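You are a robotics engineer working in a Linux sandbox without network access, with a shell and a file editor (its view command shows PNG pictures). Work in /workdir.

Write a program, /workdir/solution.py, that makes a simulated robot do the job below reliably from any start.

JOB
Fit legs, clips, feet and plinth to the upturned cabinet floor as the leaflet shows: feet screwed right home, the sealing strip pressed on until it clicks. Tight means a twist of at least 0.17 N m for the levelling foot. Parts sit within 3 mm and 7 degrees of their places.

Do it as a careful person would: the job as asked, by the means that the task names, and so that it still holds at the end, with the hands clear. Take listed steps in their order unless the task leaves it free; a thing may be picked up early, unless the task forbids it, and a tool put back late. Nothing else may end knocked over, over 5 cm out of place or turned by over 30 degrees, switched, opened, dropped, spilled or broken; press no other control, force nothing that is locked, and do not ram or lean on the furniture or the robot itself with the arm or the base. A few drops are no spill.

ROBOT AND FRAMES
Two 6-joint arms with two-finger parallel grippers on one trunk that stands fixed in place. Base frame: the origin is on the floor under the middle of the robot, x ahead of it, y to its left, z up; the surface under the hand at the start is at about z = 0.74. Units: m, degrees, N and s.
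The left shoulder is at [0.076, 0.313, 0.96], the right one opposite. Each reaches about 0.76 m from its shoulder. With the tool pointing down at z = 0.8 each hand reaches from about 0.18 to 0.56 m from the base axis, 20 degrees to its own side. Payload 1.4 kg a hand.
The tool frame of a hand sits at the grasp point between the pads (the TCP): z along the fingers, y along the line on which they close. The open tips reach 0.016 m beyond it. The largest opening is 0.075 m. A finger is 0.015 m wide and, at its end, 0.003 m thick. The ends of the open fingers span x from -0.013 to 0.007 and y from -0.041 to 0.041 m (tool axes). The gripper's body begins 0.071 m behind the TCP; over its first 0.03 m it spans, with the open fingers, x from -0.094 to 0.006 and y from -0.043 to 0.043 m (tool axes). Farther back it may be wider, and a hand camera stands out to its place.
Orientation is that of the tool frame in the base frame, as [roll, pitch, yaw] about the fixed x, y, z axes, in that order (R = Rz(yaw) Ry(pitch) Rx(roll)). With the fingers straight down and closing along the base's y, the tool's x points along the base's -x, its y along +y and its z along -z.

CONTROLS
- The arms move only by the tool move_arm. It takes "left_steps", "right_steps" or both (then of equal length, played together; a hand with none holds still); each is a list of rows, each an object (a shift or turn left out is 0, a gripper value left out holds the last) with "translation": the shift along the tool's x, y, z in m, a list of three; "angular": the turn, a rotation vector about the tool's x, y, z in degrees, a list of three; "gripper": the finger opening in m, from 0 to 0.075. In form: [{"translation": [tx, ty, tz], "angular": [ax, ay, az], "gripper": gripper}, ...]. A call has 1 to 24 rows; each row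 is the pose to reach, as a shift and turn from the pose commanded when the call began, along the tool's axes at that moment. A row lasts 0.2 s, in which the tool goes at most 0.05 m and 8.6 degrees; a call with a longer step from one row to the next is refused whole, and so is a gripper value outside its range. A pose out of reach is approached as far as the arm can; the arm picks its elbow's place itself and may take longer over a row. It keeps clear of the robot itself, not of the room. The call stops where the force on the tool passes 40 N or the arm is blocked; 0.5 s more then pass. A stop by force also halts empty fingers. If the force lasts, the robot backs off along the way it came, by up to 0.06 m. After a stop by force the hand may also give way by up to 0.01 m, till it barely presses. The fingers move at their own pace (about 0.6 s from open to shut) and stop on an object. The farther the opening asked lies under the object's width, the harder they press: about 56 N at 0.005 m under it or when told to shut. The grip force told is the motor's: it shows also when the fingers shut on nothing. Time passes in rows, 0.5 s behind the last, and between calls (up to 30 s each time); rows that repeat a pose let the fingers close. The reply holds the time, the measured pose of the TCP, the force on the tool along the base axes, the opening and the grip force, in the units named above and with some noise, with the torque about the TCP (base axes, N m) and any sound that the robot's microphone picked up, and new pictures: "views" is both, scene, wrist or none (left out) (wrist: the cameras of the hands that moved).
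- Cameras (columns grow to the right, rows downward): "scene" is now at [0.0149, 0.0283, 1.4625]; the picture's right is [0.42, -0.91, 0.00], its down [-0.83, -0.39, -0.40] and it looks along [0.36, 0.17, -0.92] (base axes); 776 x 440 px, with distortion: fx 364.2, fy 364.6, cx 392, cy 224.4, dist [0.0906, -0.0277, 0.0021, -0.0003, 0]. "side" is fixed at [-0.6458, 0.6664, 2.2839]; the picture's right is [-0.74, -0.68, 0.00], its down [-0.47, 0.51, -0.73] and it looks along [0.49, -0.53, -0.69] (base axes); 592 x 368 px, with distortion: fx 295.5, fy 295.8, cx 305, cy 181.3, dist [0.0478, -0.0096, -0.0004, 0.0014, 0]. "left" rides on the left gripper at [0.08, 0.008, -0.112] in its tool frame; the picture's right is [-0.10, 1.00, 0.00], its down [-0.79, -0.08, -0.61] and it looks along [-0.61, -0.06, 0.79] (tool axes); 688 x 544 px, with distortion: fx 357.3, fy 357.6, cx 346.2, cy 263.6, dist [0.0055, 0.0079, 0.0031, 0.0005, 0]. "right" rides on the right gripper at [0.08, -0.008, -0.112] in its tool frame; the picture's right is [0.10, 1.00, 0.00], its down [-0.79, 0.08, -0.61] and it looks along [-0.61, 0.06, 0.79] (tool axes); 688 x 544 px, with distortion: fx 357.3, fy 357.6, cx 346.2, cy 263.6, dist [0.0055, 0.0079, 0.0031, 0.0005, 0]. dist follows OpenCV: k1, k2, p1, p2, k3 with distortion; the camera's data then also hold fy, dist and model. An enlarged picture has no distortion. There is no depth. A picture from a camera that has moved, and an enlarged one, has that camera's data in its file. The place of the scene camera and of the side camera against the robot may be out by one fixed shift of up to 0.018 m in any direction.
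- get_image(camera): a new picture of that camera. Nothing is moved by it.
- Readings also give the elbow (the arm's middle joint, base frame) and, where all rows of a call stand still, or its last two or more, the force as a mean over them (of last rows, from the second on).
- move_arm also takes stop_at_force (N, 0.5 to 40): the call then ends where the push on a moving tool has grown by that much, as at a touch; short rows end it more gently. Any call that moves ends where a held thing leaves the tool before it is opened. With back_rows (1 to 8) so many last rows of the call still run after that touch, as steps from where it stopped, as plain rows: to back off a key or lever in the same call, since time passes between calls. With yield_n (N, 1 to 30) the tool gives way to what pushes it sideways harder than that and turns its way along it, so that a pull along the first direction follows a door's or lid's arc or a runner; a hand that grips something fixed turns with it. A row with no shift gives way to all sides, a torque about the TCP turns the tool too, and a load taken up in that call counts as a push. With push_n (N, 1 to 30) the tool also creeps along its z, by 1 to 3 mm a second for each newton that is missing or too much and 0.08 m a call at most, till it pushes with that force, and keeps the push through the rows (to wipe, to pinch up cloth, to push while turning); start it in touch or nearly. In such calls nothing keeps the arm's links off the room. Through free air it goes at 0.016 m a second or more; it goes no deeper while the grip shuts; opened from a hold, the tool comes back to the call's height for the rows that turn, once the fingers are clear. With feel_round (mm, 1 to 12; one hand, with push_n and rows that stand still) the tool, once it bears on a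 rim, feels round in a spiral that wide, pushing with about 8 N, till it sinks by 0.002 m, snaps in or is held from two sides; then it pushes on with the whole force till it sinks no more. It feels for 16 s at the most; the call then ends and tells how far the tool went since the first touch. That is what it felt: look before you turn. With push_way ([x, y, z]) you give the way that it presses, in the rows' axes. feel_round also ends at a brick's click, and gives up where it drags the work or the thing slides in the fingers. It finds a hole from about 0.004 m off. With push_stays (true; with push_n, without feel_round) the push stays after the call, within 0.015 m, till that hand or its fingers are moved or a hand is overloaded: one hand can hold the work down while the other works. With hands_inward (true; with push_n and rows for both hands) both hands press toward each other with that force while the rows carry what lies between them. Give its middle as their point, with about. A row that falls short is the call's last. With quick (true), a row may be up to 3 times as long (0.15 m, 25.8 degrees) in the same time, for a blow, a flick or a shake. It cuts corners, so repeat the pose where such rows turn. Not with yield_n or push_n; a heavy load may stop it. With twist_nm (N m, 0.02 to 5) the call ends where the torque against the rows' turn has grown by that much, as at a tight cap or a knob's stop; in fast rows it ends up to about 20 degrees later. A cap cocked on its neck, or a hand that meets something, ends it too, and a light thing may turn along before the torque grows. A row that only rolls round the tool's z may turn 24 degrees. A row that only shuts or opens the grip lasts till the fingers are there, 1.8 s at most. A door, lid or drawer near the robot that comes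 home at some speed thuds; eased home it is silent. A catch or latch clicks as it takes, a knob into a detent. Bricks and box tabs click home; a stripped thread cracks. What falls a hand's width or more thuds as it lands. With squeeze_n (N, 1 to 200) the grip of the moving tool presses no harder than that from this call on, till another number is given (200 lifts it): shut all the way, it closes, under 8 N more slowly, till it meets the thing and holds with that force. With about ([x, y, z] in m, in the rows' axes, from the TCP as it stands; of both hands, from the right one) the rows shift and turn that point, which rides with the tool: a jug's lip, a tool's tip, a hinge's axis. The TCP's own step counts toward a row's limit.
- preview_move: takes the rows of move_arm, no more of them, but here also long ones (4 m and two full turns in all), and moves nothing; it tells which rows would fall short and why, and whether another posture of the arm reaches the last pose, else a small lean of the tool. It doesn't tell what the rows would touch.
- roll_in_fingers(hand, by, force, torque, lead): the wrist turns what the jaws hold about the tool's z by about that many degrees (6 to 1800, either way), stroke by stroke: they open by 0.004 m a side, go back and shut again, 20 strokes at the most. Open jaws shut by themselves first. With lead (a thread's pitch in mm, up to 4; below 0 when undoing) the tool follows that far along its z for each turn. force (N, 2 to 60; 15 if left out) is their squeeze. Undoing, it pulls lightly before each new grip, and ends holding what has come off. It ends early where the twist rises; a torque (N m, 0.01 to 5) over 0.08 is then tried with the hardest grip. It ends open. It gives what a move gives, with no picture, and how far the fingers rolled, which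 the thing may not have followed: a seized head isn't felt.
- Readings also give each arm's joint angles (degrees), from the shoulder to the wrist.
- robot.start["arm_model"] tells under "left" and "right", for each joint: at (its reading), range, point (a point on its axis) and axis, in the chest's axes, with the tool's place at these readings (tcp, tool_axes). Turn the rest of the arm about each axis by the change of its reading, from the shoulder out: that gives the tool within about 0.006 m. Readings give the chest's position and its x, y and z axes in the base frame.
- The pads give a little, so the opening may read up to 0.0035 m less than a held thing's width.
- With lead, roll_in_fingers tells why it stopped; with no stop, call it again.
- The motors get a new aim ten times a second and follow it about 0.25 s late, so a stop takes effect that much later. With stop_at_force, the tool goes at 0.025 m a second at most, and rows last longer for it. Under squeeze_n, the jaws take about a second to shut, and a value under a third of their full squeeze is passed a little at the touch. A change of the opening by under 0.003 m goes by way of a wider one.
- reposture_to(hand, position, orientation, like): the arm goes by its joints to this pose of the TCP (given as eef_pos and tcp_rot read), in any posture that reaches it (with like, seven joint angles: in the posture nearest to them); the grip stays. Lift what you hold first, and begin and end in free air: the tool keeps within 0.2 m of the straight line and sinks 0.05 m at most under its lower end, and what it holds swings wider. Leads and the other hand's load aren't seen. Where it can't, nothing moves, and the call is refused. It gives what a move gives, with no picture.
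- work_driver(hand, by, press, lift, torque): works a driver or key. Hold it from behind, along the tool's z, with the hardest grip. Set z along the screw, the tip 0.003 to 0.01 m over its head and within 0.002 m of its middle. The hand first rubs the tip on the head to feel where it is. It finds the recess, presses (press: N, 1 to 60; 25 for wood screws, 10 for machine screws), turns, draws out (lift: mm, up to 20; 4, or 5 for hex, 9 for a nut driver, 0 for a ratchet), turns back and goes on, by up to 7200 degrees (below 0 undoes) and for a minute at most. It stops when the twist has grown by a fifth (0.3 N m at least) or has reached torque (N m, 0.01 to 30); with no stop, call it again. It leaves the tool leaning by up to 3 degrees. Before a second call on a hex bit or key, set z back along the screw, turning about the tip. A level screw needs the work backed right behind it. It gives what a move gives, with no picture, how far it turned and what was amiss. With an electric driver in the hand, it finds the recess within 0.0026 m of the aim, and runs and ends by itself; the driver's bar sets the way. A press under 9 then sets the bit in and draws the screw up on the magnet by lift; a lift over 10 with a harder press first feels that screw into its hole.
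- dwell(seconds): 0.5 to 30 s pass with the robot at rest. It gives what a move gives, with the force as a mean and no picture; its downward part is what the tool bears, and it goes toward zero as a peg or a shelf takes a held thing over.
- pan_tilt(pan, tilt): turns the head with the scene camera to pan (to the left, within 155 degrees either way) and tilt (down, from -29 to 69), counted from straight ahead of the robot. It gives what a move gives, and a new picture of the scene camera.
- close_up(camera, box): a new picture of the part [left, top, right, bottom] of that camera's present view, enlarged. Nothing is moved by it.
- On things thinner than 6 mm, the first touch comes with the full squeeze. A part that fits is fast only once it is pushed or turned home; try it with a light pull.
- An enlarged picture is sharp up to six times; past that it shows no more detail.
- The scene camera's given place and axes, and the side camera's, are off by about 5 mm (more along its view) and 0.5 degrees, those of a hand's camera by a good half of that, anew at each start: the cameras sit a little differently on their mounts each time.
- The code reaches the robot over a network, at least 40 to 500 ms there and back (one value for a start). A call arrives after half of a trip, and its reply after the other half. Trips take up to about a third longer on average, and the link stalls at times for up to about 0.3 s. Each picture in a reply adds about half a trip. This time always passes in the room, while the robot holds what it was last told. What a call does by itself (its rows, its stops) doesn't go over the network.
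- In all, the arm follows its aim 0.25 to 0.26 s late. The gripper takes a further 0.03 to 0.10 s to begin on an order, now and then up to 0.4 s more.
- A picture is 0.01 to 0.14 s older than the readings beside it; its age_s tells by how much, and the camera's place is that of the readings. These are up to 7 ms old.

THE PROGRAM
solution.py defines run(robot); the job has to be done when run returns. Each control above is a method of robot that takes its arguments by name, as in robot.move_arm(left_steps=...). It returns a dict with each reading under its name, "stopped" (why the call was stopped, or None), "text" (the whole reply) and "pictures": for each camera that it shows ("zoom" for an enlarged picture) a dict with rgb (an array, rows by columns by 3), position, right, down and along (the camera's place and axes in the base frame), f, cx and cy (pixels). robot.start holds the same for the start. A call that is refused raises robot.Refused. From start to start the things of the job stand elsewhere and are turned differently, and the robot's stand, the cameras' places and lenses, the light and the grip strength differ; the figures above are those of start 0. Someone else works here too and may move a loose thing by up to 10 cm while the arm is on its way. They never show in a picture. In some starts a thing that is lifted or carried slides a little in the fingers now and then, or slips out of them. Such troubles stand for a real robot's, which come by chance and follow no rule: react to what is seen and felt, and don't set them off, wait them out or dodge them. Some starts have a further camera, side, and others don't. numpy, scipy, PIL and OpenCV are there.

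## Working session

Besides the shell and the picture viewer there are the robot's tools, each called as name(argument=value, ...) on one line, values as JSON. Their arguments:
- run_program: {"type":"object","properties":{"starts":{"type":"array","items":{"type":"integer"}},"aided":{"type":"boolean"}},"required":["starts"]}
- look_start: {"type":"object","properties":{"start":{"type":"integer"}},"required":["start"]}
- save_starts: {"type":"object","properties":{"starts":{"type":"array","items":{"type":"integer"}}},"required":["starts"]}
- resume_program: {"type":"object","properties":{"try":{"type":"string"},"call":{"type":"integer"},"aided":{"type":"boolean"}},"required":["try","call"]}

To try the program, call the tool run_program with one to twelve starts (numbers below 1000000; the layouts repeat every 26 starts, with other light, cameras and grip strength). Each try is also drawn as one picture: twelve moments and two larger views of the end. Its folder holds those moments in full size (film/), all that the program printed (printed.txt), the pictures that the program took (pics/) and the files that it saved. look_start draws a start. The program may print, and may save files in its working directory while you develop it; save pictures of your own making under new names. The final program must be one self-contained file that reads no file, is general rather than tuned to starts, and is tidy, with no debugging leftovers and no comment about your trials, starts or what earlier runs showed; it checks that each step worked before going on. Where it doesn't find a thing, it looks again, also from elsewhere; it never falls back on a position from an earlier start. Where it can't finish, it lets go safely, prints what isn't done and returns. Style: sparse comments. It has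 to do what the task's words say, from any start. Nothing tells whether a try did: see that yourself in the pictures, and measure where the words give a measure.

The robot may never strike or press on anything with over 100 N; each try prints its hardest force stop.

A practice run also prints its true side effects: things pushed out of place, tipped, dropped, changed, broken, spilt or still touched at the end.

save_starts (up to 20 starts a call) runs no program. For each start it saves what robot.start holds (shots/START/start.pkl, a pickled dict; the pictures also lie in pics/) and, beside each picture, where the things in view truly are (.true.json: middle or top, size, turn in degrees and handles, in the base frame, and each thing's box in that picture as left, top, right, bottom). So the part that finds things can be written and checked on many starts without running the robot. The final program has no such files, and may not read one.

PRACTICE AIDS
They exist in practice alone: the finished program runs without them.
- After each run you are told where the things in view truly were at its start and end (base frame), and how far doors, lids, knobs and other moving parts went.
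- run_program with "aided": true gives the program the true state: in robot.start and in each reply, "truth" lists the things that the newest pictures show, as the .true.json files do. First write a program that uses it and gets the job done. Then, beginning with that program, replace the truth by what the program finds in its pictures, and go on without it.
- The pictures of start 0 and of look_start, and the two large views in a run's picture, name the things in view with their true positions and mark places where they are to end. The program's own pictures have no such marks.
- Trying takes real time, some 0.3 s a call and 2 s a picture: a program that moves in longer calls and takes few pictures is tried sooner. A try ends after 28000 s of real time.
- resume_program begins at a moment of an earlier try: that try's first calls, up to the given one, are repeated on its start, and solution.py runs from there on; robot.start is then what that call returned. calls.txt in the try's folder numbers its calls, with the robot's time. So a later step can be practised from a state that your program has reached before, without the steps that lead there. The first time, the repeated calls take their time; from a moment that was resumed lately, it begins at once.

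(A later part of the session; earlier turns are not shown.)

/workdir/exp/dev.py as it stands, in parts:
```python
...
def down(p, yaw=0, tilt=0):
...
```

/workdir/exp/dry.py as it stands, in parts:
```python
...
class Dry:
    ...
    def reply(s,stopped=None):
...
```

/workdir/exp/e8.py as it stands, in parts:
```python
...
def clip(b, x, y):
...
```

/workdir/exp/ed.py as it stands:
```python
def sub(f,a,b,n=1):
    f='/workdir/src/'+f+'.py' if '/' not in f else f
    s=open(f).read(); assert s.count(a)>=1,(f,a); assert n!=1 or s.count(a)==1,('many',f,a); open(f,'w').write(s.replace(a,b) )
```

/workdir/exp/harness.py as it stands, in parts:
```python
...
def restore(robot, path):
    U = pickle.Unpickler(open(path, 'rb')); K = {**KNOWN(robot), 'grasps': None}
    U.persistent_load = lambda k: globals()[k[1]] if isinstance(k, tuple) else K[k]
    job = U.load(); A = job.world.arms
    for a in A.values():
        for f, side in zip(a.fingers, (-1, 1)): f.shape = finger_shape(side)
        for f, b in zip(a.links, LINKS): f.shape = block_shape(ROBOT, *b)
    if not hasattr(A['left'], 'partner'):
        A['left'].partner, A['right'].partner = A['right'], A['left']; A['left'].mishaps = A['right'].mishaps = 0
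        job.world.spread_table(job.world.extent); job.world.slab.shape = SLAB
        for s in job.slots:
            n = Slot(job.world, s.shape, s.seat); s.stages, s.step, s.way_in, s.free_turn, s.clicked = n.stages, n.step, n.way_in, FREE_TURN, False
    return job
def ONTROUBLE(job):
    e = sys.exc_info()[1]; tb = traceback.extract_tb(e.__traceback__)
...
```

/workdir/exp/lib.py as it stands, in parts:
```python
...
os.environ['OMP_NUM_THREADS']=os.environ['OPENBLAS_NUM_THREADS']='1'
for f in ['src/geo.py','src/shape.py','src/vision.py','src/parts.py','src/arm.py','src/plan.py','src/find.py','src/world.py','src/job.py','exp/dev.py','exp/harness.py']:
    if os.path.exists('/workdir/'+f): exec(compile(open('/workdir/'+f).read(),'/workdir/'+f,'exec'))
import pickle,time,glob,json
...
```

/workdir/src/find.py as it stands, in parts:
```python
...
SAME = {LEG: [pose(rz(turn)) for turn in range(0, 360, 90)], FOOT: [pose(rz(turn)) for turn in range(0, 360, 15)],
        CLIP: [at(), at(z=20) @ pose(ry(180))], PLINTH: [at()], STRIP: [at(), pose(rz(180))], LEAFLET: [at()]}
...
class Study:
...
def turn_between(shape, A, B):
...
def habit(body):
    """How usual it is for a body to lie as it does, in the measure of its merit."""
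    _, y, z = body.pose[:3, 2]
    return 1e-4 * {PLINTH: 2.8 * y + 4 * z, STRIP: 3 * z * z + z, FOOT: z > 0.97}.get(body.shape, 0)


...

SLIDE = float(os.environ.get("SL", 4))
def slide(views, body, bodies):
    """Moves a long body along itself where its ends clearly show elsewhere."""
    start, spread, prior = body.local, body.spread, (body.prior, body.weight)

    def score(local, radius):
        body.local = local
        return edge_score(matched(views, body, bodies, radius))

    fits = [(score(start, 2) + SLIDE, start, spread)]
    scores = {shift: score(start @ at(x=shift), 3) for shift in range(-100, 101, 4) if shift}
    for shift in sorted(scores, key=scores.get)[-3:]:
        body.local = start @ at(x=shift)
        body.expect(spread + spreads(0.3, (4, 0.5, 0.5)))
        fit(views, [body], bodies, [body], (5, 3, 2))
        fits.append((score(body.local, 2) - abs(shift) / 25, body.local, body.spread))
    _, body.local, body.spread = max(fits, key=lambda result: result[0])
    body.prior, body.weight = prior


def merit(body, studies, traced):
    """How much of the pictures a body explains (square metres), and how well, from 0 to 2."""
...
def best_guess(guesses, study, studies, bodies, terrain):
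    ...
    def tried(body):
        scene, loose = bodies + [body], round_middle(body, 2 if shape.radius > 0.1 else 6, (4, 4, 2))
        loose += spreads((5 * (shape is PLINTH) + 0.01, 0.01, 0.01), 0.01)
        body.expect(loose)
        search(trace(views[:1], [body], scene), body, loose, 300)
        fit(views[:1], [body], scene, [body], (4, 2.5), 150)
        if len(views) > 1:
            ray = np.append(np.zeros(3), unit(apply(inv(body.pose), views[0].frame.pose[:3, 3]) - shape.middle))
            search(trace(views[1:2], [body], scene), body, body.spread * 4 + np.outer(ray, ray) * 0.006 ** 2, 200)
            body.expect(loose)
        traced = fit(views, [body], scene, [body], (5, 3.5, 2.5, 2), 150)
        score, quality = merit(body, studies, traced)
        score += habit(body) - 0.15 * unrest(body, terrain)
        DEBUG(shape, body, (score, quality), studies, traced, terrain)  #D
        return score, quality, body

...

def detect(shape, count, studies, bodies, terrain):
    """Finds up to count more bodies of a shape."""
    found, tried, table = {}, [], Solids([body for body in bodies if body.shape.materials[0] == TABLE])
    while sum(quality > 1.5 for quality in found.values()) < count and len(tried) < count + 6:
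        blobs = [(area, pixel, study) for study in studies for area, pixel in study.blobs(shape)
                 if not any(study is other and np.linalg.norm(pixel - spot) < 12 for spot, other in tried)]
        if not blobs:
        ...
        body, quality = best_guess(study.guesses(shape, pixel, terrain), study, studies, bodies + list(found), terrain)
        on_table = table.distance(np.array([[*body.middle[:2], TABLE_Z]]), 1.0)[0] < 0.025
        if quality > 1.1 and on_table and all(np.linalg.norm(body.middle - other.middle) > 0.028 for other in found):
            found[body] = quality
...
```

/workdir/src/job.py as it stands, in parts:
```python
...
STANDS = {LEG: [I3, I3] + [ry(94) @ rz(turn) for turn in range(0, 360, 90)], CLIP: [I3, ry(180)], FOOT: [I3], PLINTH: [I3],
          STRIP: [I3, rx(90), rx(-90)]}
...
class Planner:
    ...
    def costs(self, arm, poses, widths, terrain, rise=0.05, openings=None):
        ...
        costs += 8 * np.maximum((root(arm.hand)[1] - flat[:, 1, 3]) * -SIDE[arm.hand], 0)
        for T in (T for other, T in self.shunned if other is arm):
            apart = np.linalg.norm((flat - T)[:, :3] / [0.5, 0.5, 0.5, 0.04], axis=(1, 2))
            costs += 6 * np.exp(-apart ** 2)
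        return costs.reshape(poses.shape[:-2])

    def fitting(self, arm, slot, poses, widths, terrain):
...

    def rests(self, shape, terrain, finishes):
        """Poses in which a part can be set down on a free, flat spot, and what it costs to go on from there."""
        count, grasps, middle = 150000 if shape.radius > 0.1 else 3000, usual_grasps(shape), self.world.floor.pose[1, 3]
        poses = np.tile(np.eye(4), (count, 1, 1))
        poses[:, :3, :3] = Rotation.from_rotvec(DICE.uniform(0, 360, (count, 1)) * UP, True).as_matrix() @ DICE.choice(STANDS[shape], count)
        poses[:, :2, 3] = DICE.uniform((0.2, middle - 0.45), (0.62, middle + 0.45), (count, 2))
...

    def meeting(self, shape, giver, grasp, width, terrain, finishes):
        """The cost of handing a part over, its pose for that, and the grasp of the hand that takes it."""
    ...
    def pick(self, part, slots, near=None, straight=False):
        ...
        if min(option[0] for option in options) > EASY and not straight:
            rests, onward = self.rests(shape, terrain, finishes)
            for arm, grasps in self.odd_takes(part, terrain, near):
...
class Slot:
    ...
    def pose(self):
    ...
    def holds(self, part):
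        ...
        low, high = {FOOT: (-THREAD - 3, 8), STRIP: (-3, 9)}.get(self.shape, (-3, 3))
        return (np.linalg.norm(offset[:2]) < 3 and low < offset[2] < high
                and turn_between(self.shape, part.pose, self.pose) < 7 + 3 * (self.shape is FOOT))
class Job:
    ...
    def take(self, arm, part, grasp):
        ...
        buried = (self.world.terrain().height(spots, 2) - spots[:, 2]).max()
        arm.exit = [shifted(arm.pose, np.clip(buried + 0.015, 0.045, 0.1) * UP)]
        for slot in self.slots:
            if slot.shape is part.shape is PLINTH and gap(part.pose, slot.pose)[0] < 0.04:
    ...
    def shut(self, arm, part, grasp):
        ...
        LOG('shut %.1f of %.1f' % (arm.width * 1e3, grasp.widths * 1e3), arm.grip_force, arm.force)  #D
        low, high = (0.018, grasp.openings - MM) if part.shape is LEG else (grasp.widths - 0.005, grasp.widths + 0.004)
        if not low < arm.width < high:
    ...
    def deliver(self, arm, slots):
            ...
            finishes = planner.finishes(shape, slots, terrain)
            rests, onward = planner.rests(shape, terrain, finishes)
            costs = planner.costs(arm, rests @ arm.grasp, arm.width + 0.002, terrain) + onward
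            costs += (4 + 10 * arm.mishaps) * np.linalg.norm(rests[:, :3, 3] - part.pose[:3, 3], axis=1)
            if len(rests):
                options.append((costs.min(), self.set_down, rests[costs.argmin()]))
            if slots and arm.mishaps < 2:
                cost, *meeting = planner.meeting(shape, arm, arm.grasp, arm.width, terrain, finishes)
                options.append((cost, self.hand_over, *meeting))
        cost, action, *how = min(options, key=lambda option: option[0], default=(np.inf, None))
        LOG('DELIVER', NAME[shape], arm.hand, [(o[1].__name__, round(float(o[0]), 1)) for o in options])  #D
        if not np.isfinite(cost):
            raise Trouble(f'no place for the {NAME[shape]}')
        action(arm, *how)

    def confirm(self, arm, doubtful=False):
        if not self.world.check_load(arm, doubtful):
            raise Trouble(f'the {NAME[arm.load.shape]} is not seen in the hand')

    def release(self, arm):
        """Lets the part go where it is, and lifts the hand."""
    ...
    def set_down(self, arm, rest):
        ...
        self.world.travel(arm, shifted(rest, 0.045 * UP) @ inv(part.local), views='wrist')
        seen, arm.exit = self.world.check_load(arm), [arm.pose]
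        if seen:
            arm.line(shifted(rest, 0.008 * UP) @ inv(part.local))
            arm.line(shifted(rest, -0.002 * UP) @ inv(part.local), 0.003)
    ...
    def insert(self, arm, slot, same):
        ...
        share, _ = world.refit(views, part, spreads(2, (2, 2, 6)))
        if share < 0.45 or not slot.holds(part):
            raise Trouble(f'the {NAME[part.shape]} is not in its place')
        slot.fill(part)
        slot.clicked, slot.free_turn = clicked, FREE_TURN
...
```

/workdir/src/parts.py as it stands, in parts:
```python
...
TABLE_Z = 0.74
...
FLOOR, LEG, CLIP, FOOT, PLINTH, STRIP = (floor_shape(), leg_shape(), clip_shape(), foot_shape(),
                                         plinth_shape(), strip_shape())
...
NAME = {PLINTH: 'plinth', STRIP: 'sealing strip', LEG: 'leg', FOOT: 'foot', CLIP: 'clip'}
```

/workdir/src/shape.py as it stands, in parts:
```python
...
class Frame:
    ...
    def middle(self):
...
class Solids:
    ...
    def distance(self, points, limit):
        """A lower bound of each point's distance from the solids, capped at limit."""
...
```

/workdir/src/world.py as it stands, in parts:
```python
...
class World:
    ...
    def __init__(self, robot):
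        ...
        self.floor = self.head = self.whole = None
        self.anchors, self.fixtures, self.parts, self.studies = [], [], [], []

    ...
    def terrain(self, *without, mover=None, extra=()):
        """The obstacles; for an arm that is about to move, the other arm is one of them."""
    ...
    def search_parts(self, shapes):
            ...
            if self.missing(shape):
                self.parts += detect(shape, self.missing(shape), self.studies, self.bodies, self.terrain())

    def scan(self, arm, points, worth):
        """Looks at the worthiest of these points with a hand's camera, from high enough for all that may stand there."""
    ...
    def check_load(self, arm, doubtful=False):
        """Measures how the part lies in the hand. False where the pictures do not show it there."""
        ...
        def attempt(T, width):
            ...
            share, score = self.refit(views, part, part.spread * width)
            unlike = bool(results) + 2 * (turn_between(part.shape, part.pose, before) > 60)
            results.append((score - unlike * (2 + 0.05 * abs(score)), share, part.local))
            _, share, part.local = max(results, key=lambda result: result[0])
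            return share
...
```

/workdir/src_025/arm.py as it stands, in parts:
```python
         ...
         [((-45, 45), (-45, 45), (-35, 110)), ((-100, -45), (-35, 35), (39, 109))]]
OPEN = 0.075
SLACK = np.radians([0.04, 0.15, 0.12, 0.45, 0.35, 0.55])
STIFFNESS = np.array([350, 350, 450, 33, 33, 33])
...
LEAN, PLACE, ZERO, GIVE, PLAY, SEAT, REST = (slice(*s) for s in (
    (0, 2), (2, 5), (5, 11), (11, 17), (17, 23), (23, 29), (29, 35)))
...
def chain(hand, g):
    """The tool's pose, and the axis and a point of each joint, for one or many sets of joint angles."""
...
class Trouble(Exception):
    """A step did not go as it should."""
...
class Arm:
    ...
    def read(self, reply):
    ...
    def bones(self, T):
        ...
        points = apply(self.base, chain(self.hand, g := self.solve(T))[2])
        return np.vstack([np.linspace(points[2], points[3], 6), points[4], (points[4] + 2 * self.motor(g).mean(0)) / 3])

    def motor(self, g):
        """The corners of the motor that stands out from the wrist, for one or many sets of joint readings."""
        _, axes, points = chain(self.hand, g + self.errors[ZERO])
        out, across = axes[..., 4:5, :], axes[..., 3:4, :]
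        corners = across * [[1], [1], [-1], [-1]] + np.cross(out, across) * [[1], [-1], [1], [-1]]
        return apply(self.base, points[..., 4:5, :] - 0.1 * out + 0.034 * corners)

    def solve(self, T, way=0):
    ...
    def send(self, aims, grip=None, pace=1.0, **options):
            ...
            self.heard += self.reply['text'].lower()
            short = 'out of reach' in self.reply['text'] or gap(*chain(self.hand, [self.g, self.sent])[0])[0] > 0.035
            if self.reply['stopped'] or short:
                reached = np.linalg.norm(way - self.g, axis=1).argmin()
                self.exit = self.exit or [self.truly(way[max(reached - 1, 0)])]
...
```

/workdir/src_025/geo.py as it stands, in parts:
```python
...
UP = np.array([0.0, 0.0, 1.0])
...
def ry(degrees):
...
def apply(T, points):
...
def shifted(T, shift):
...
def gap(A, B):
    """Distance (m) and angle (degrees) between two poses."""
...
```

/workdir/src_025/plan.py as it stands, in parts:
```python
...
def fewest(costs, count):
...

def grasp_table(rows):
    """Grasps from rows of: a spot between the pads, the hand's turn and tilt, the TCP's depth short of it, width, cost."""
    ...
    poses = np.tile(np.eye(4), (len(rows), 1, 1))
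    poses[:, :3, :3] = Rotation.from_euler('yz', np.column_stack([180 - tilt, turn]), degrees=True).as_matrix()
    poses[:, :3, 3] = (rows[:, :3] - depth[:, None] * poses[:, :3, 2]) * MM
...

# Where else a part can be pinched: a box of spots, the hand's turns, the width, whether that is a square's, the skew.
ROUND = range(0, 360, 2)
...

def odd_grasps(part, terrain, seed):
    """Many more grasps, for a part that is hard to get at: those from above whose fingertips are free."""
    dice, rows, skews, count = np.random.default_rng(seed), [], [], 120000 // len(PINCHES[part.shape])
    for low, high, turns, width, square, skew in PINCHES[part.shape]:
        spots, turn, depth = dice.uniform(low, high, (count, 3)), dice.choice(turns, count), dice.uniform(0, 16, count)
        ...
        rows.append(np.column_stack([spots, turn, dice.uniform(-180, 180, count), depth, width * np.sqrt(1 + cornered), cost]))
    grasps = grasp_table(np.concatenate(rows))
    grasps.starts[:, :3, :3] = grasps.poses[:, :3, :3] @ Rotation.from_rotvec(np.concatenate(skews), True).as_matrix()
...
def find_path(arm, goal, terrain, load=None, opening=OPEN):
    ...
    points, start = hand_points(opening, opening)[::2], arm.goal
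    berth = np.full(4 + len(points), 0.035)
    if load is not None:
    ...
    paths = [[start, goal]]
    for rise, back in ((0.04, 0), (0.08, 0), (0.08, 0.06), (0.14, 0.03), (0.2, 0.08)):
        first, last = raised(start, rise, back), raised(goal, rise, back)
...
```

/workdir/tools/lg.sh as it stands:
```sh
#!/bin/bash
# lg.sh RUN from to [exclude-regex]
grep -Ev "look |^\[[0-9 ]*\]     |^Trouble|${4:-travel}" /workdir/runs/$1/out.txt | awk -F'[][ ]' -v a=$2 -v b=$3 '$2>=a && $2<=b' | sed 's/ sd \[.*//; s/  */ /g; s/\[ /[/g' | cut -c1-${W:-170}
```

View /workdir/out/a.png

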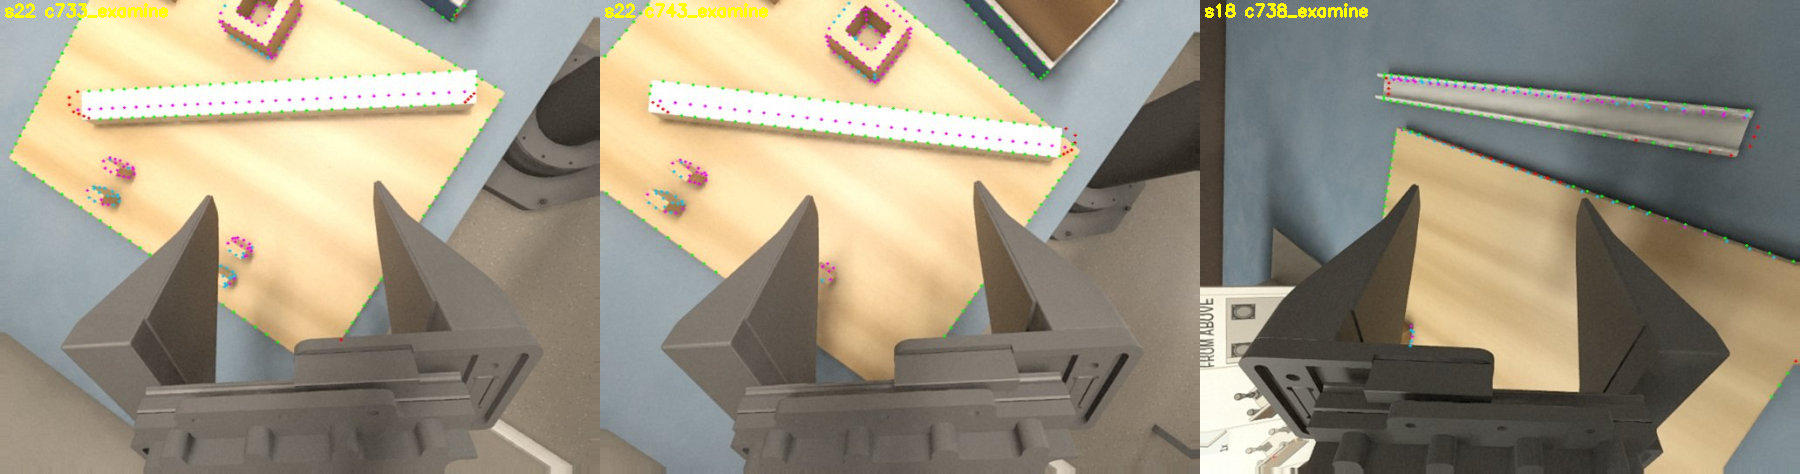

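```bash
cd /workdir && cat > exp/e.py <<'E'
exec(open('/workdir/exp/ed.py').read())
sub('find','''    """How usual it is for a body to lie as it does, in the measure of its merit."""
    _, y, z = body.pose[:3, 2]
    return 1e-4 * {PLINTH: 2.8 * y + 4 * z, STRIP: 3 * z * z + z, FOOT: z > 0.97}.get(body.shape, 0)
''','''    """How usual it is for a body to lie as it does, as merit for each picture."""
    _, y, z = body.pose[:3, 2]
    return 1e-4 * {PLINTH: 1.4 * y + 2 * z, STRIP: 12 * z * z + z, FOOT: 0.6 * (z > 0.97)}.get(body.shape, 0)
''')
sub('find','score += habit(body) -','score += habit(body) * len(studies) -')
sub('find','SLIDE = float(os.environ.get("SL", 4))\n','')
sub('find','score(start, 2) + SLIDE','score(start, 2) + 4')
sub('find','''def detect(shape, count, studies, bodies, terrain):
    """Finds up to count more bodies of a shape."""''','''def detect(shape, count, studies, bodies, terrain, empty=()):
    """Finds up to count more bodies of a shape; spots where the fingers met nothing are doubted."""''')
sub('find','''        on_table = table.distance(np.array([[*body.middle[:2], TABLE_Z]]), 1.0)[0] < 0.025
''','''        on_table = table.distance(np.array([[*body.middle[:2], TABLE_Z]]), 1.0)[0] < 0.012
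        quality -= 0.4 * sum(np.linalg.norm(body.middle - spot) < 0.015 for spot in empty)
''')
sub('world','self.anchors, self.fixtures, self.parts, self.studies = [], [], [], []','self.anchors, self.fixtures, self.parts, self.studies, self.empty = [], [], [], [], []')
sub('world','self.studies, self.bodies, self.terrain())\n\n    def scan','self.studies, self.bodies, self.terrain(), self.empty)\n\n    def scan')
sub('job','''        low, high = (0.018, grasp''','''        if arm.width < 0.012 and part.parent is None:
            self.world.parts.remove(part)
            self.world.empty.append(part.middle)
        low, high = (0.018, grasp''')
sub('job','arm.width < 0.012 and part.parent','arm.width < 0.006 and part.parent')
sub('exp/harness.py',"    return job\ndef ONTROUBLE","    job.world.empty = getattr(job.world, 'empty', [])\n    return job\ndef ONTROUBLE")
# shunning grows with each repeat
sub('job','''        for T in (T for other, T in self.shunned if other is arm):
            apart = np.linalg.norm((flat - T)[:, :3] / [0.5, 0.5, 0.5, 0.04], axis=(1, 2))
            costs += 6 * np.exp(-apart ** 2)
        return costs.reshape(poses.shape[:-2])
''','''        tries = sum(np.exp(-(((flat - T)[:, :3] / [0.5, 0.5, 0.5, 0.04]) ** 2).sum((1, 2)))
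                    for other, T in self.shunned if other is arm)
        return (costs + 4 * tries * (1 + tries)).reshape(poses.shape[:-2])
''')
# the wrist's underside
sub('arm','''        """The corners of the motor that stands out from the wrist, for one or many sets of joint readings."""
        _, axes, points = chain(self.hand, g + self.errors[ZERO])
        out, across = axes[..., 4:5, :], axes[..., 3:4, :]
        corners = across * [[1], [1], [-1], [-1]] + np.cross(out, across) * [[1], [-1], [1], [-1]]
        return apply(self.base, points[..., 4:5, :] - 0.1 * out + 0.034 * corners)
''','''        """Four corners of the motor that stands out from the wrist, then the wrist's underside, at these joint readings."""
        _, axes, points = chain(self.hand, g + self.errors[ZERO])
        out, across = axes[..., 4:5, :], axes[..., 3:4, :]
        corners = across * [[1], [1], [-1], [-1]] + np.cross(out, across) * [[1], [-1], [1], [-1]]
        under = 0.028 * (across * GRID[:, :1] + np.cross(UP, across) * GRID[:, 1:]) - 0.042 * UP
        return apply(self.base, np.concatenate([points[..., 4:5, :] - 0.1 * out + 0.034 * corners,
                                                points[..., 3:4, :] + under, points[..., 4:5, :] + under], -2))
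''')
sub('arm','OPEN = 0.075\n','OPEN, GRID = 0.075, np.array(list(itertools.product((-1, 0, 1), repeat=2)))\n')
sub('arm','self.motor(g).mean(0)','self.motor(g)[:4].mean(0)')
for f in ('arm','plan','job'): sub(f,'.motor(','.wrist(',0)
sub('arm','def motor(','def wrist(')
sub('plan','berth = np.full(4 + len(points), 0.035)','berth = np.full(len(arm.wrist(start)) + len(points), 0.035)')
# small shortfalls
sub('arm','''            short = 'out of reach' in self.reply['text'] or gap(*chain(self.hand, [self.g, self.sent])[0])[0] > 0.035
            if self.reply['stopped'] or short:
''','''            short, (distance, turn) = 'out of reach' in self.reply['text'], gap(*chain(self.hand, [self.g, self.sent])[0])
            self.adrift |= short
            if self.reply['stopped'] or distance > (0.012 if short else 0.035) or short and turn > 8:
''')
# strip on its side
sub('plan','''def grasp_table(rows):''','''def grasp_table(rows, rolls=0):''')
sub('plan',"Rotation.from_euler('yz', np.column_stack([180 - tilt, turn]), degrees=True)","Rotation.from_euler('yzx', np.column_stack([180 - tilt, turn, rolls + 0 * turn]), degrees=True)")
s=open('src/plan.py').read(); i=s.index('# Where else a part can be pinched'); j=s.index('def odd_grasps')
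s=s[:i]+'''# Where else a part can be pinched: a box of spots, the hand's turns and roll, the width, whether a square's, the skew.
ROUND = range(0, 360, 2)
PINCHES = {
    LEG: [((0, 0, 50), (0, 0, 78), ROUND, 0, 27.8, 0, 5), ((0, 0, 85), (0, 0, 91), ROUND, 0, 21.7, 0, 4),
          ((0, 0, 24), (0, 0, 40), ROUND, 0, 30, 1, 5), ((0, 0, 6), (0, 0, 13), ROUND, 0, 22.1, 1, 5)],
    CLIP: [((0, -12, 7), (0, 12, 13), (90, 270), 0, 40, 0, 9), ((-3, -5.65, 7), (3, -5.65, 13), (0, 180), 0, 51.3, 0, 7)],
    FOOT: [((0, 0, 23), (0, 0, 25), ROUND, 0, 49, 0, 5), ((0, 0, 6), (0, 0, 13), ROUND, 0, 36.1, 0, 5)],
    PLINTH: [((-140, -8, z - 6), (140, -8, z + 6), (0, 180), 0, 16, 0, 2) for z in (16, 84)]
    + [((x, 5, 22), (x, 7, 52), (90, 270), 0, 29.2, 0, 3) for x in (-105, 105)],
    STRIP: [((-120, 0, 6), (120, 0, 8), (0, 180), 0, 22.6, 0, 3), ((-120, 0, 7), (120, 0, 7), (0, 180), 90, 14, 0, 3)]}


'''+s[j:]
open('src/plan.py','w').write(s)
sub('plan','for low, high, turns, width, square, skew in','for low, high, turns, _, width, square, skew in')
sub('plan','grasps = grasp_table(np.concatenate(rows))','grasps = grasp_table(np.concatenate(rows), np.repeat([pinch[3] for pinch in PINCHES[part.shape]], count))')
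# paths that first go outward
sub('plan','''    for rise, back in ((0.04, 0), (0.08, 0), (0.08, 0.06), (0.14, 0.03), (0.2, 0.08)):''','''    for rise, back in ((0.04, 0), (0.08, 0), (0.08, 0.06), (0.14, 0.03), (0.2, 0.08), (0.03, -0.05)):''')
sub('job','''        arm.exit = [shifted(arm.pose, np.clip(buried + 0.015, 0.045, 0.1) * UP)]
''','''        rise, under_shelf = np.clip(buried + 0.015, 0.045, 0.1), self.world.slab.pose[0, 3] + 0.165 - spots[:, 0].min()
        arm.exit = [shifted(arm.pose, rise * UP)]
        if under_shelf > 0.005 and part.shape.radius > 0.1:
            arm.exit = [shifted(arm.pose, (under_shelf, 0, rise)), shifted(arm.pose, np.clip(buried + 0.008, 0.02, rise) * UP)]
''')
# setting down
sub('job','''    def rests(self, shape, terrain, finishes):
        """Poses in which a part can be set down on a free, flat spot, and what it costs to go on from there."""
''','''    def rests(self, shape, stands, terrain, finishes):
        """Poses in which a part, so turned, can be set down on a free, flat spot, and what it costs to go on from there."""
''')
sub('job','DICE.choice(STANDS[shape], count)','DICE.choice(stands, count)')
sub('job','self.rests(shape, terrain, finishes)','self.rests(shape, STANDS[shape], terrain, finishes)')
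sub('job','''            rests, onward = planner.rests(shape, terrain, finishes)
            costs = planner.costs(arm, rests @ arm.grasp, arm.width + 0.002, terrain) + onward
            costs += (4 + 10 * arm.mishaps) * np.linalg.norm(rests[:, :3, 3] - part.pose[:3, 3], axis=1)
            if len(rests):
                options.append((costs.min(), self.set_down, rests[costs.argmin()]))
            if slots and arm.mishaps < 2:
                cost, *meeting = planner.meeting(shape, arm, arm.grasp, arm.width, terrain, finishes)
                options.append((cost, self.hand_over, *meeting))
''','''            if slots and arm.mishaps < 2:
                cost, *meeting = planner.meeting(shape, arm, arm.grasp, arm.width, terrain, finishes)
                options.append((cost, self.hand_over, *meeting))
            # Where it cannot be stood up, it is let go low over the table with the hand pointing down.
            anyhow = [ry(180 + tilt) @ part.local[:3, :3] for tilt in range(-60, 61, 15)]
            for stands, drop in ((STANDS[shape], 0), (anyhow, 0.004), (anyhow, 0.02)):
                rests, onward = planner.rests(shape, stands, terrain, finishes)
                rests = pose(None, drop * UP) @ rests
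                costs = planner.costs(arm, rests @ arm.grasp, arm.width + 0.002, terrain) + onward
                costs += (4 + 10 * arm.mishaps) * np.linalg.norm(rests[:, :3, 3] - part.pose[:3, 3], axis=1)
                options += [(costs[i], self.set_down, rests[i]) for i in fewest(costs + bool(drop) * 900 * rests[:, 2, 3], 1)]
                if any(np.isfinite(option[0]) for option in options):
                    break
''')
sub('job','''        seen, arm.exit = self.world.check_load(arm), [arm.pose]
        if seen:
''','''        seen = self.world.check_load(arm)
        if turn_between(part.shape, part.pose, rest) > 20:
            raise Trouble(f'the {NAME[part.shape]} has turned in the hand')
        rest, arm.exit = min((rest @ same for same in SAME[part.shape]), key=lambda T: gap(T, part.pose)[1]), [arm.pose]
        if seen:
''')
# a strip that clicked stays
sub('job','''        if share < 0.45 or not slot.holds(part):
            raise Trouble(f'the {NAME[part.shape]} is not in its place')
''','''        if not (share >= 0.45 and slot.holds(part) or clicked and part.shape is STRIP):
            raise Trouble(f'the {NAME[part.shape]} is not in its place')
''')
sub('job','''        return (np.linalg.norm(offset[:2]) < 3 and low < offset[2] < high''','''        return (np.linalg.norm(offset[:2]) < 3 + 9 * self.clicked and low < offset[2] < high''')
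E
python3 exp/e.py; grep -n "clicked" src/job.py; R=$(grep -l "refit sealing" runs/02[1-5]_start*/out.txt | cut -d/ -f2); echo $R | xargs -n2 -P2 python3 exp/bench_long.py strip | sort | grep '\*'; R=$(grep -l "refit plinth" runs/02[1-5]_start*/out.txt | cut -d/ -f2);  echo $R | xargs -n2 -P2 python3 exp/bench_long.py plinth | sort
```

```text
222:        self.turned, self.free_turn, self.clicked = 0.0, 0, False
233:        return (np.linalg.norm(offset[:2]) < 3 + 9 * self.clicked and low < offset[2] < high
495:        clicked = 'snap' in arm.heard
501:        if not (share >= 0.45 and slot.holds(part) or clicked and part.shape is STRIP):
504:        slot.clicked, slot.free_turn = clicked, FREE_TURN
607:                slot.clicked |= 'snap' in arm.heard
608:                if slot.clicked and force > 15:
613:        slot.done = slot.clicked or max(heights) < 0.5 * MM
022_start1 **798 ex 2.00 -5,1,-1,1 . . . . .
024_start0 . . . **664 held 1 m2 0,0,-1,0 . .
024_start11 . . . **822 ex 1.84 1,0,3,4 . . . . . . . . . . .
025_start18 . **738 ex 1.84 -1,-2,1,-8 **739 ex 1.87 -1,-1,0,-5 **740 ex 1.84 -2,-1,0,-6 . **752 held 1 m0 -3,1,-4,-1 . . .
025_start24 **655 ex 1.96 -3,-1,0,180 . . .
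022_start1 . . **768 ex 1.42 1,-5,1,0 . . . . .
023_start15 . **19 ex 1.37 4,-4,-3,-1 **20 ex 1.44 5,1,0,0 **21 ex 1.65 7,1,0,0 **40 ex 1.93 5,1,1,0 **41 ex 1.94 6,2,1,0 **42 ex 1.85 6,1,1,0 **52 held 1 m0 5,2,13,0 . **67 held 1 m0 6,0,0,0 .
023_start2 . . **23 ex 1.26 1,-4,5,1 . . . . . . . **61 held 0 m0 124,97,9,63 . . .
023_start20 . . . .
023_start25 . . . . . . . . . **79 held 1 m0 0,1,7,0 . . .
023_start5 **21 ex 1.76 3,-4,0,0 **22 ex 1.43 2,-6,-2,0 . . **35 held 1 m2 -2,-1,-1,1 . **41 held 1 m0 -1,0,-2,-177
023_start6 . . . **30 held 0 m0 119,96,13,68 . . . . . . **75 held 1 m0 1,-3,3,-4 . . . . .
024_start0 . . . . . .
024_start11 . . . . . . .
024_start2 . . . **596 held 0 m0 112,-112,20,65 . . . . . . . . .
024_start5 . . . **605 held 1 m2 -4,2,4,1 **608 held 1 m0 -4,-2,-2,0 . . . .
024_start6 . . . **620 held 0 m0 111,-109,22,68 **623 held 1 m0 -1,-6,1,-1 **635 held 1 m0 -6,-1,-2,0 . . . . . . . . .
025_start0 . . . . . .
025_start14 **695 ex 1.71 5,-2,1,0 **696 ex 1.51 10,0,5,0 **704 held 1 m0 5,1,4,0 . . .
025_start18 . . . . . .
025_start22 **644 ex 1.64 5,-1,0,0 . . . . .
025_start24 . . . . . .
025_start3 . . . . . . . . . .
025_start4 . . **647 held 1 m0 -2,0,-5,-1 .
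025_start7 . . . . . . . . . . . .
025_start8 . . . . . .
025_start9 . . . . . .
```

```bash
cd /workdir && sed -i "s#^    if os.path.exists('/workdir/'+f): exec#    f=f.replace('src/',os.environ.get('SRC','src')+'/')\n    if os.path.exists('/workdir/'+f): exec#" exp/lib.py && R=$(grep -l "refit plinth" runs/02[1-5]_start*/out.txt | cut -d/ -f2);  echo $R | SRC=src_025 xargs -n2 -P2 python3 exp/bench_long.py plinth | sort | grep '\*'; V=41 python3 exp/bench_long.py plinth 023_start5 | cut -c1-150; W=150 tools/lg.sh 023_start5 20 45 | tail -22
```

```text
023_start15 . **19 ex 1.36 4,-3,-3,-1 **20 ex 1.43 5,1,0,0 **21 ex 1.64 7,1,0,0 **40 ex 1.93 5,1,1,0 **41 ex 1.94 6,2,1,0 **42 ex 1.85 6,1,1,0 **52 held 1 m0 6,2,12,0 . **67 held 1 m0 5,0,1,0 .
023_start2 . . **23 ex 1.26 1,-4,5,1 . . . . . . . **61 held 0 m0 124,97,9,63 . . .
023_start25 . . . . . **48 ex 1.60 -3,-4,-2,0 . . . **79 held 1 m0 3,1,8,0 **82 held 1 m0 1,-1,7,-1 **94 held 1 m0 -1,-1,7,0 .
023_start5 . **22 ex 1.41 2,-6,-2,0 . . . . .
023_start6 . . . **30 held 0 m0 119,96,13,68 . . . . . . . . . . . .
024_start2 . . . **596 held 0 m0 112,-112,20,65 . . . . . . . . .
024_start5 . . . **605 held 1 m2 -2,1,0,1 **608 held 1 m0 -4,-2,-2,0 . . . .
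024_start6 . . . **620 held 0 m0 111,-109,22,68 . **635 held 1 m0 -6,0,1,0 . . . . . . . . .
025_start14 **695 ex 1.73 5,-1,1,0 **696 ex 1.44 5,0,3,0 . . . .
025_start22 **644 ex 1.64 5,0,0,0 . . . . .
025_start4 . . **647 held 1 m0 -5,1,-6,-1 .
[40 122] look left sup 0.75 179 floor 0.99 137 cam [-0.25  0.26  0.14  0.64  0.91  1.72] floor [ 0.    0.35 -0.  ]
[40 122] close up 0.89 172 [-0.02 -0.01 -0.01  0.12 -1.44  2.8 ]
[40 122] refit plinth 0.93 89 score 53 [ 0.02  0.74  0.18 -0.14 -0.6   0.43] sd [0.1  0.18 0.07 0.24 0.18 0.35]
[40 122] refit plinth 0.94 97 score 64 [ 0.01 -0.    0.01 -0.01 -0.   -0.04] sd [0.09 0.17 0.07 0.22 0.1  0.34]
[40 122] refit plinth 0.27 182 score -101 [ 5.97 -0.1   0.04  0.36 12.45  1.83] sd [0.29 0.25 0.13 0.27 0.24 0.53]
[40 122] refit plinth 0.31 169 score -68 [-5.75 -0.24 -0.09 -0.1   2.37 -1.13] sd [0.18 0.25 0.14 0.29 0.38 0.53]

023_start5 **21 ex 1.76 3,-4,0,0 **22 ex 1.42 2,-6,-2,0 . . **35 held 1 m2 -18,-1,0,1 . **41 held 1 m0 -1,0,-2,-177
[35 103] DELIVER plinth left [('insert', inf), ('set_down', inf), ('hand_over', 17.3)]
[38 111] close up 0.92 195 [0.04 -0.02 -0. -0.07 -1.17 1.81]
[38 111] refit plinth 0.16 123 score -88 [-1.69 -6.39 1.68 -2.73 -0.15 -6.13]
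[38 111] refit plinth 0.18 114 score -78 [1.9 -12.53 2.02 -3.18 -0.52 -8.52]
[38 111] refit plinth 0.50 117 score 20 [-1.2 0.31 -0.11 -1.97 -2.12 -1.65]
[38 111] refit plinth 0.10 84 score -92 [-0.77 -9.47 -2.24 -2.15 0.32 0.92]
[38 111] refit plinth 0.11 88 score -66 [1.19 0.76 -0.86 -2.6 2.71 1.6 ]
[38 111] refit plinth 0.37 108 score -16 [1.31 0.47 0.25 0.2 -0.05 -1.23]
[38 111] refit plinth 0.16 116 score -53 [0.1 -0.94 -0.86 -0.25 0.17 -3.19]
[38 111] refit plinth 0.21 112 score -79 [0.28 0.26 -0. -2.94 -0.1 1.86]
[38 111] DELIVER plinth left [('insert', 2.1)]
[41 122] close up 0.89 172 [-0.02 -0.02 -0.01 0.11 -1.45 2.8 ]
[41 122] refit plinth 0.31 101 score -24 [-0.78 9.09 1.27 -17.9 -2.38 2.8 ]
[41 122] refit plinth 0.33 99 score -18 [0.74 8.75 1.06 -17.38 0.21 3.45]
[41 122] refit plinth 0.90 96 score 60 [-1.19 0.37 -0.27 -2.43 -0.6 -2.05]
[41 122] refit plinth 0.16 186 score -111 [4.37 -6.09 2.99 13.16 9.23 -0.63]
[41 122] refit plinth 0.17 193 score -108 [-4.83 -0.5 -3.69 1.94 1.57 3.39]
[41 122] refit plinth 0.25 128 score -43 [1.23 -16.08 -2.08 35.56 1.52 12.14]
[41 122] refit plinth 0.26 132 score -44 [1.12 -16.42 -2.49 36.17 1.93 15.21]
[41 122] refit plinth 0.14 143 score -62 [1.69 -17.38 -2.31 40.87 1.51 16.94]
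[41 122] READY truth: d [0. 1. -2.] tilt 178/178
[41 122] END cpu 33 mem 285
```

```bash
cd /workdir && python3 - <<'E'
exec(open('/workdir/exp/ed.py').read())
sub('world','''            unlike = bool(results) + 2 * (turn_between(part.shape, part.pose, before) > 60)
            results.append((score - unlike * (2 + 0.05 * abs(score)), share, part.local))
''','''            unlike = turn_between(part.shape, part.pose, before) > 25
            results.append((score - 2 * bool(results) - unlike * (2 + 0.05 * abs(score)), share, part.local))
''')
E
python3 exp/bench_long.py plinth 023_start5 025_start4 023_start25; cat exp/cl.py; cat exp/dry.py; cat tools/dryall.sh
```

```text
023_start5 **21 ex 1.76 3,-4,0,0 **22 ex 1.42 2,-6,-2,0 . . **35 held 1 m2 -18,-1,0,1 . .
025_start4 . . **647 held 1 m0 -2,0,-5,-1 .
023_start25 . . . . . **48 ex 1.58 4,-4,2,0 . . . **79 held 1 m0 0,1,7,0 . . .
exec(open('/workdir/exp/lib.py').read())
# replay check_load: args run:call:SHAPE ; the grasp is the nominal one from the checkpoint or from the logged pose
ims=[]
for spec in sys.argv[1:]:
    s,c,name=spec.split(':'); c=int(c); run='024_start'+s if '_' not in s else s
    job,L,r=at_call(run,c); W=job.world; shape=globals()[name]
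    arm=None
    while r.n<c:
        n=r.n+1
        a=feed(job,L,r,n); arm=a or arm
        e=L[n]
        if a is not None and a.load is None and a.grip_force>20 and a.width>0.006 and e['kw'][a.hand+'_steps'][-1].get('gripper')==0:
            part=a.partner.load or min([p for p in W.parts if p.shape is shape and p.parent is None],key=lambda p:np.linalg.norm(p.middle-a.pose[:3,3])); a.partner.load=None
            G=usual_grasps(shape); i=np.argmin([gap(part.pose@g,a.pose)[0]+gap(part.pose@g,a.pose)[1]*0.001 for g in G.poses]); a.hold(part,G.poses[i])
        elif a is not None and a.picture is not None and n<c:
            import io,contextlib
            with contextlib.redirect_stdout(io.StringIO()):
                try: W.look(a,False)
                except Trouble: pass
    print('==',spec)
    keep=[]
    def SHOT(view,traced,tag): W.last=view
    W.close_up=lambda p:[]
    _l=W.look; W.look=lambda a,again=False:_l(a,False)
    ok=W.check_load(arm); print('->',ok,TRUTH(arm.load)); p=arm.load; v=W.last; ims.append(draw(v,matched([v],p,W.bodies,2),1,0.5))
tile(ims,3,w=560)
exec(open('/workdir/exp/lib.py').read())
import inspect
class Dry:
    class Refused(Exception): pass
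    def __init__(s): s.n=0; s.last={'t':0}; s.truth=[]; s.floor=None; s.t=0; s.tot=0
    def bind(s,job):
        s.job=job; s.T={h:chain(h,a.sent)[0] for h,a in job.world.arms.items()}; s.w={h:a.width for h,a in job.world.arms.items()}
    def reply(s,stopped=None):
        r={'t':s.t,'stopped':stopped,'text':'','pictures':{}}
        for h,T in s.T.items():
            r.update({h+'_eef_pos':T[:3,3],h+'_tcp_rot':Rotation.from_matrix(T[:3,:3]).as_euler('xyz',degrees=True),h+'_ft_force':[0,0,0],h+'_moment':[0,0,0.6*(s.tot>1090)],h+'_width':s.w[h],h+'_grasp_force':0,h+'_joint angles':[0]*7})
        s.n+=1; s.last=r; return r
    def reposture_to(s,hand,position,orientation,like):
        s.T[hand]=pose(Rotation.from_euler('xyz',orientation,degrees=True).as_matrix(),position); return s.reply()
    def move_arm(s,**kw):
        h='left' if 'left_steps' in kw else 'right'; rows=kw[h+'_steps']; T0=s.T[h]; s.t+=0.5; assert 1<=len(rows)<=24
        for r in rows:
            T=twisted(T0,np.r_[np.radians(r['angular']),r['translation']]); d,a=gap(s.T[h],T); assert d<0.05 and a<8.6; s.T[h]=T; s.t+=0.2
            if inverse(h,T)[1]<-1.2: print('   !!! out of range',h,np.degrees(inverse(h,T)[0]),[f.function for f in inspect.stack()[1:7]]); break
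            if s.w[h]==0.047: s.tot+=a
            if 'gripper' in r:
                s.w[h]=r['gripper']
                if r['gripper']==0:
                    for f in inspect.stack(0):
                        if f.function=='shut': s.w[h]=f.frame.f_locals['grasp'].widths-0.002
                        if f.function=='screw': s.w[h]=0.047
                        if f.function=='scoop': s.w[h]=0.015
                        if f.function=='recover': s.w[h]=s.job.world.arms[h].width
        if 'twist_nm' not in kw and not any(f.function=='screw' for f in inspect.stack(0)): s.tot=0
        return s.reply()
World.look=lambda *a:None; World.examine=lambda *a:2; World.check_load=lambda *a:True; World.views_of=lambda *a:[]; World.refit=lambda *a:(1,1)
World.survey=lambda s:[s.park(a) for a in s.arms.values()]
_scr=Job.screw
def screw(s,slot): DEV.robot.tot=0; return _scr(s,slot)
Job.screw=screw
QUIET=len(sys.argv)>2
if QUIET:
    _L=LOG
    def LOG(*a):
        if a[0]=='travel':
            if float(a[-1].split()[1])>0: _L(*a)
        elif a[0] in ('TROUBLE','SCREW') or (a[0]=='DELIVER' and (len({o[0] for o in a[3]})>1 or min(o[1] for o in a[3])>12)) or (a[0]=='FETCH' and float(a[4].split()[1])>14): _L(*a[:5])
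path=sorted(glob.glob(f'/workdir/runs/{sys.argv[1]}/cp*.pkl'))[0] if '.pkl' not in sys.argv[1] else '/workdir/runs/'+sys.argv[1]
r=DEV.robot=Dry(); DEV.shots=False; job=restore(r,path); r.bind(job); World.clearness=lambda *a:1; DEV.world=job.world
if os.environ.get('SKIP'):
    for sl in job.slots[:10]:
        if sl.part is None: sl.fill(job.world.loose(sl.shape)[0])
        sl.part.local=sl.seat; sl.done=True
if os.environ.get('HOOK'): exec(open(os.environ['HOOK']).read())
t=time.time(); job.run(); print(sys.argv[1],'calls',r.n,'sim %.0f cpu %.0f'%(r.t,time.time()-t))
#!/bin/bash
cd /workdir; for r in "$@"; do echo $r; done | xargs -P2 -I{} sh -c 'python3 exp/dry.py {} q 2>&1 | sed "s/  */ /g" | cut -c1-150 > out/dry_{}.txt'
for r in "$@"; do cat out/dry_$r.txt | grep -v "SCREW\|All parts\|FETCH" ; done
```

```bash
cd /workdir && python3 - <<'E'
exec(open('/workdir/exp/ed.py').read())
sub('world','''            unlike = turn_between(part.shape, part.pose, before) > 25
''','''            moved = np.linalg.norm(part.middle - apply(before, part.shape.middle))
            unlike = moved > 0.008 or turn_between(part.shape, part.pose, before) > 25
''')
E
time tools/dryall.sh 025_start{0,3,4,7,8,9,14,15,18,22,24} 024_start{2,5,6,11} 019_start{1,10,12,13,20} 020_start{16,17,21,23,25} 018_start19 2>&1 | grep -v DELIVER
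```

```text
Still running in the background as job /tmp/bash_jobs.1000/cdba9f434ba8 (pid 12949).
```

```bash
cd /workdir; J=/tmp/bash_jobs.1000/cdba9f434ba8; ls $J; cat $J/rc 2>/dev/null; cat $J/stdout | tail -60; cat $J/stderr; ps aux | grep dry.py | head -5
```

```text
pid
rc
stderr
stdout
waiter
0
 !!! out of range right [ -5.03 -44.54 102.36 51.8 -23.48 -15.71] ['send', 'travel', 'hand_over', 'deliver', 'advance', 'work']
Trouble: the right arm stopped: out of reach
[81 126] TROUBLE the right arm stopped: out of reach <- advance:260 deliver:416 hand_over:452 travel:78 send:245
 !!! out of range right [ -5.03 -44.54 102.36 51.8 -23.48 -15.71] ['send', 'grip', 'recover', 'work', 'run', '<module>']
 !!! out of range right [ -5.48 -43.43 101.16 53.5 -22.22 -14.48] ['send', 'follow', 'line', 'withdraw', 'recover', 'work']
025_start0 calls 597 sim 996 cpu 95
025_start3 calls 624 sim 1054 cpu 70
025_start4 calls 645 sim 1088 cpu 66
025_start7 calls 654 sim 1130 cpu 76
 !!! out of range right [ 0.58 -42.76 100.02 55.46 -19.88 -20.87] ['send', 'travel', 'hand_over', 'deliver', 'advance', 'work']
Trouble: the right arm stopped: out of reach
[84 135] TROUBLE the right arm stopped: out of reach <- advance:260 deliver:416 hand_over:452 travel:78 send:245
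 !!! out of range right [ 0.58 -42.76 100.02 55.46 -19.88 -20.87] ['send', 'grip', 'recover', 'work', 'run', '<module>']
 !!! out of range right [ 0.17 -41.81 99.11 56.8 -18.74 -19.36] ['send', 'follow', 'line', 'withdraw', 'recover', 'work']
025_start8 calls 637 sim 1068 cpu 31
025_start9 calls 600 sim 1020 cpu 54
025_start14 calls 630 sim 1052 cpu 24
025_start15 calls 697 sim 1191 cpu 38
[555 946] travel left [0.35 0.22 0.89] 5 cut 0.8
025_start18 calls 640 sim 1081 cpu 44
025_start22 calls 654 sim 1086 cpu 61
[155 257] travel left [0.26 0.17 0.9 ] 4 cut 6.2
 !!! out of range left [-52.78 76.71 20.93 82.1 2.56 -57.07] ['send', 'follow', 'line', 'withdraw', 'take', 'fetch']
 !!! out of range left [-52.77 72.75 22.4 81.31 2.37 -57.08] ['send', 'travel', 'insert', 'deliver', 'advance', 'work']
Trouble: the left arm stopped: out of reach
[563 964] TROUBLE the left arm stopped: out of reach <- advance:260 deliver:416 insert:481 travel:78 send:245
 !!! out of range left [-52.77 72.75 22.4 81.31 2.37 -57.08] ['send', 'grip', 'recover', 'work', 'run', '<module>']
 !!! out of range left [-52. 72.96 21.71 82.29 1.97 -55.8 ] ['send', 'follow', 'line', 'withdraw', 'recover', 'work']
[568 966] travel left [0.22 0.32 0.9 ] 3 cut 11.9
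 !!! out of range left [-50.33 71.37 22.47 81.92 0.5 -56.3 ] ['send', 'travel', 'insert', 'deliver', 'advance', 'work']
Trouble: the left arm stopped: out of reach
[569 967] TROUBLE the left arm stopped: out of reach <- advance:260 deliver:416 insert:481 travel:78 send:245
 !!! out of range left [-50.33 71.37 22.47 81.92 0.5 -56.3 ] ['send', 'grip', 'recover', 'work', 'run', '<module>']
 !!! out of range left [-50.99 72. 22.61 81.44 1.4 -55.52] ['send', 'follow', 'line', 'withdraw', 'recover', 'work']
[574 969] travel left [ 0.37 -0.02 0.82] 2 cut 1.4
025_start24 calls 638 sim 1068 cpu 74
024_start2 calls 637 sim 1096 cpu 63
024_start5 calls 635 sim 1085 cpu 51
024_start6 calls 611 sim 1024 cpu 26
024_start11 calls 673 sim 1121 cpu 55
019_start1 calls 686 sim 1161 cpu 85
019_start10 calls 619 sim 1038 cpu 39
019_start12 calls 631 sim 1048 cpu 31
 !!! out of range right [ 10.56 -40.22 94.82 51.79 1.6 3.89] ['send', 'travel', 'hand_over', 'deliver', 'advance', 'work']
Trouble: the right arm stopped: out of reach
[89 148] TROUBLE the right arm stopped: out of reach <- advance:260 deliver:416 hand_over:452 travel:78 send:245
 !!! out of range right [ 10.56 -40.22 94.82 51.79 1.6 3.89] ['send', 'grip', 'recover', 'work', 'run', '<module>']
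019_start13 calls 650 sim 1082 cpu 52
019_start20 calls 577 sim 954 cpu 22
020_start16 calls 597 sim 1019 cpu 41
[72 106] travel left [0.43 0.38 0.83] 5 cut 33.0
Trouble: no clear way for the left arm
[72 106] TROUBLE no clear way for the left arm <- advance:266 fetch:299 travel:75
020_start17 calls 601 sim 1014 cpu 52
020_start21 calls 651 sim 1083 cpu 34
020_start23 calls 591 sim 1002 cpu 43
020_start25 calls 695 sim 1197 cpu 60
018_start19 calls 634 sim 1043 cpu 33

real	11m10.082s
user	21m27.343s
sys	0m24.135s
agent    13460  0.0  0.0   4320  2644 ?        S    10:34   0:00 grep dry.py
```

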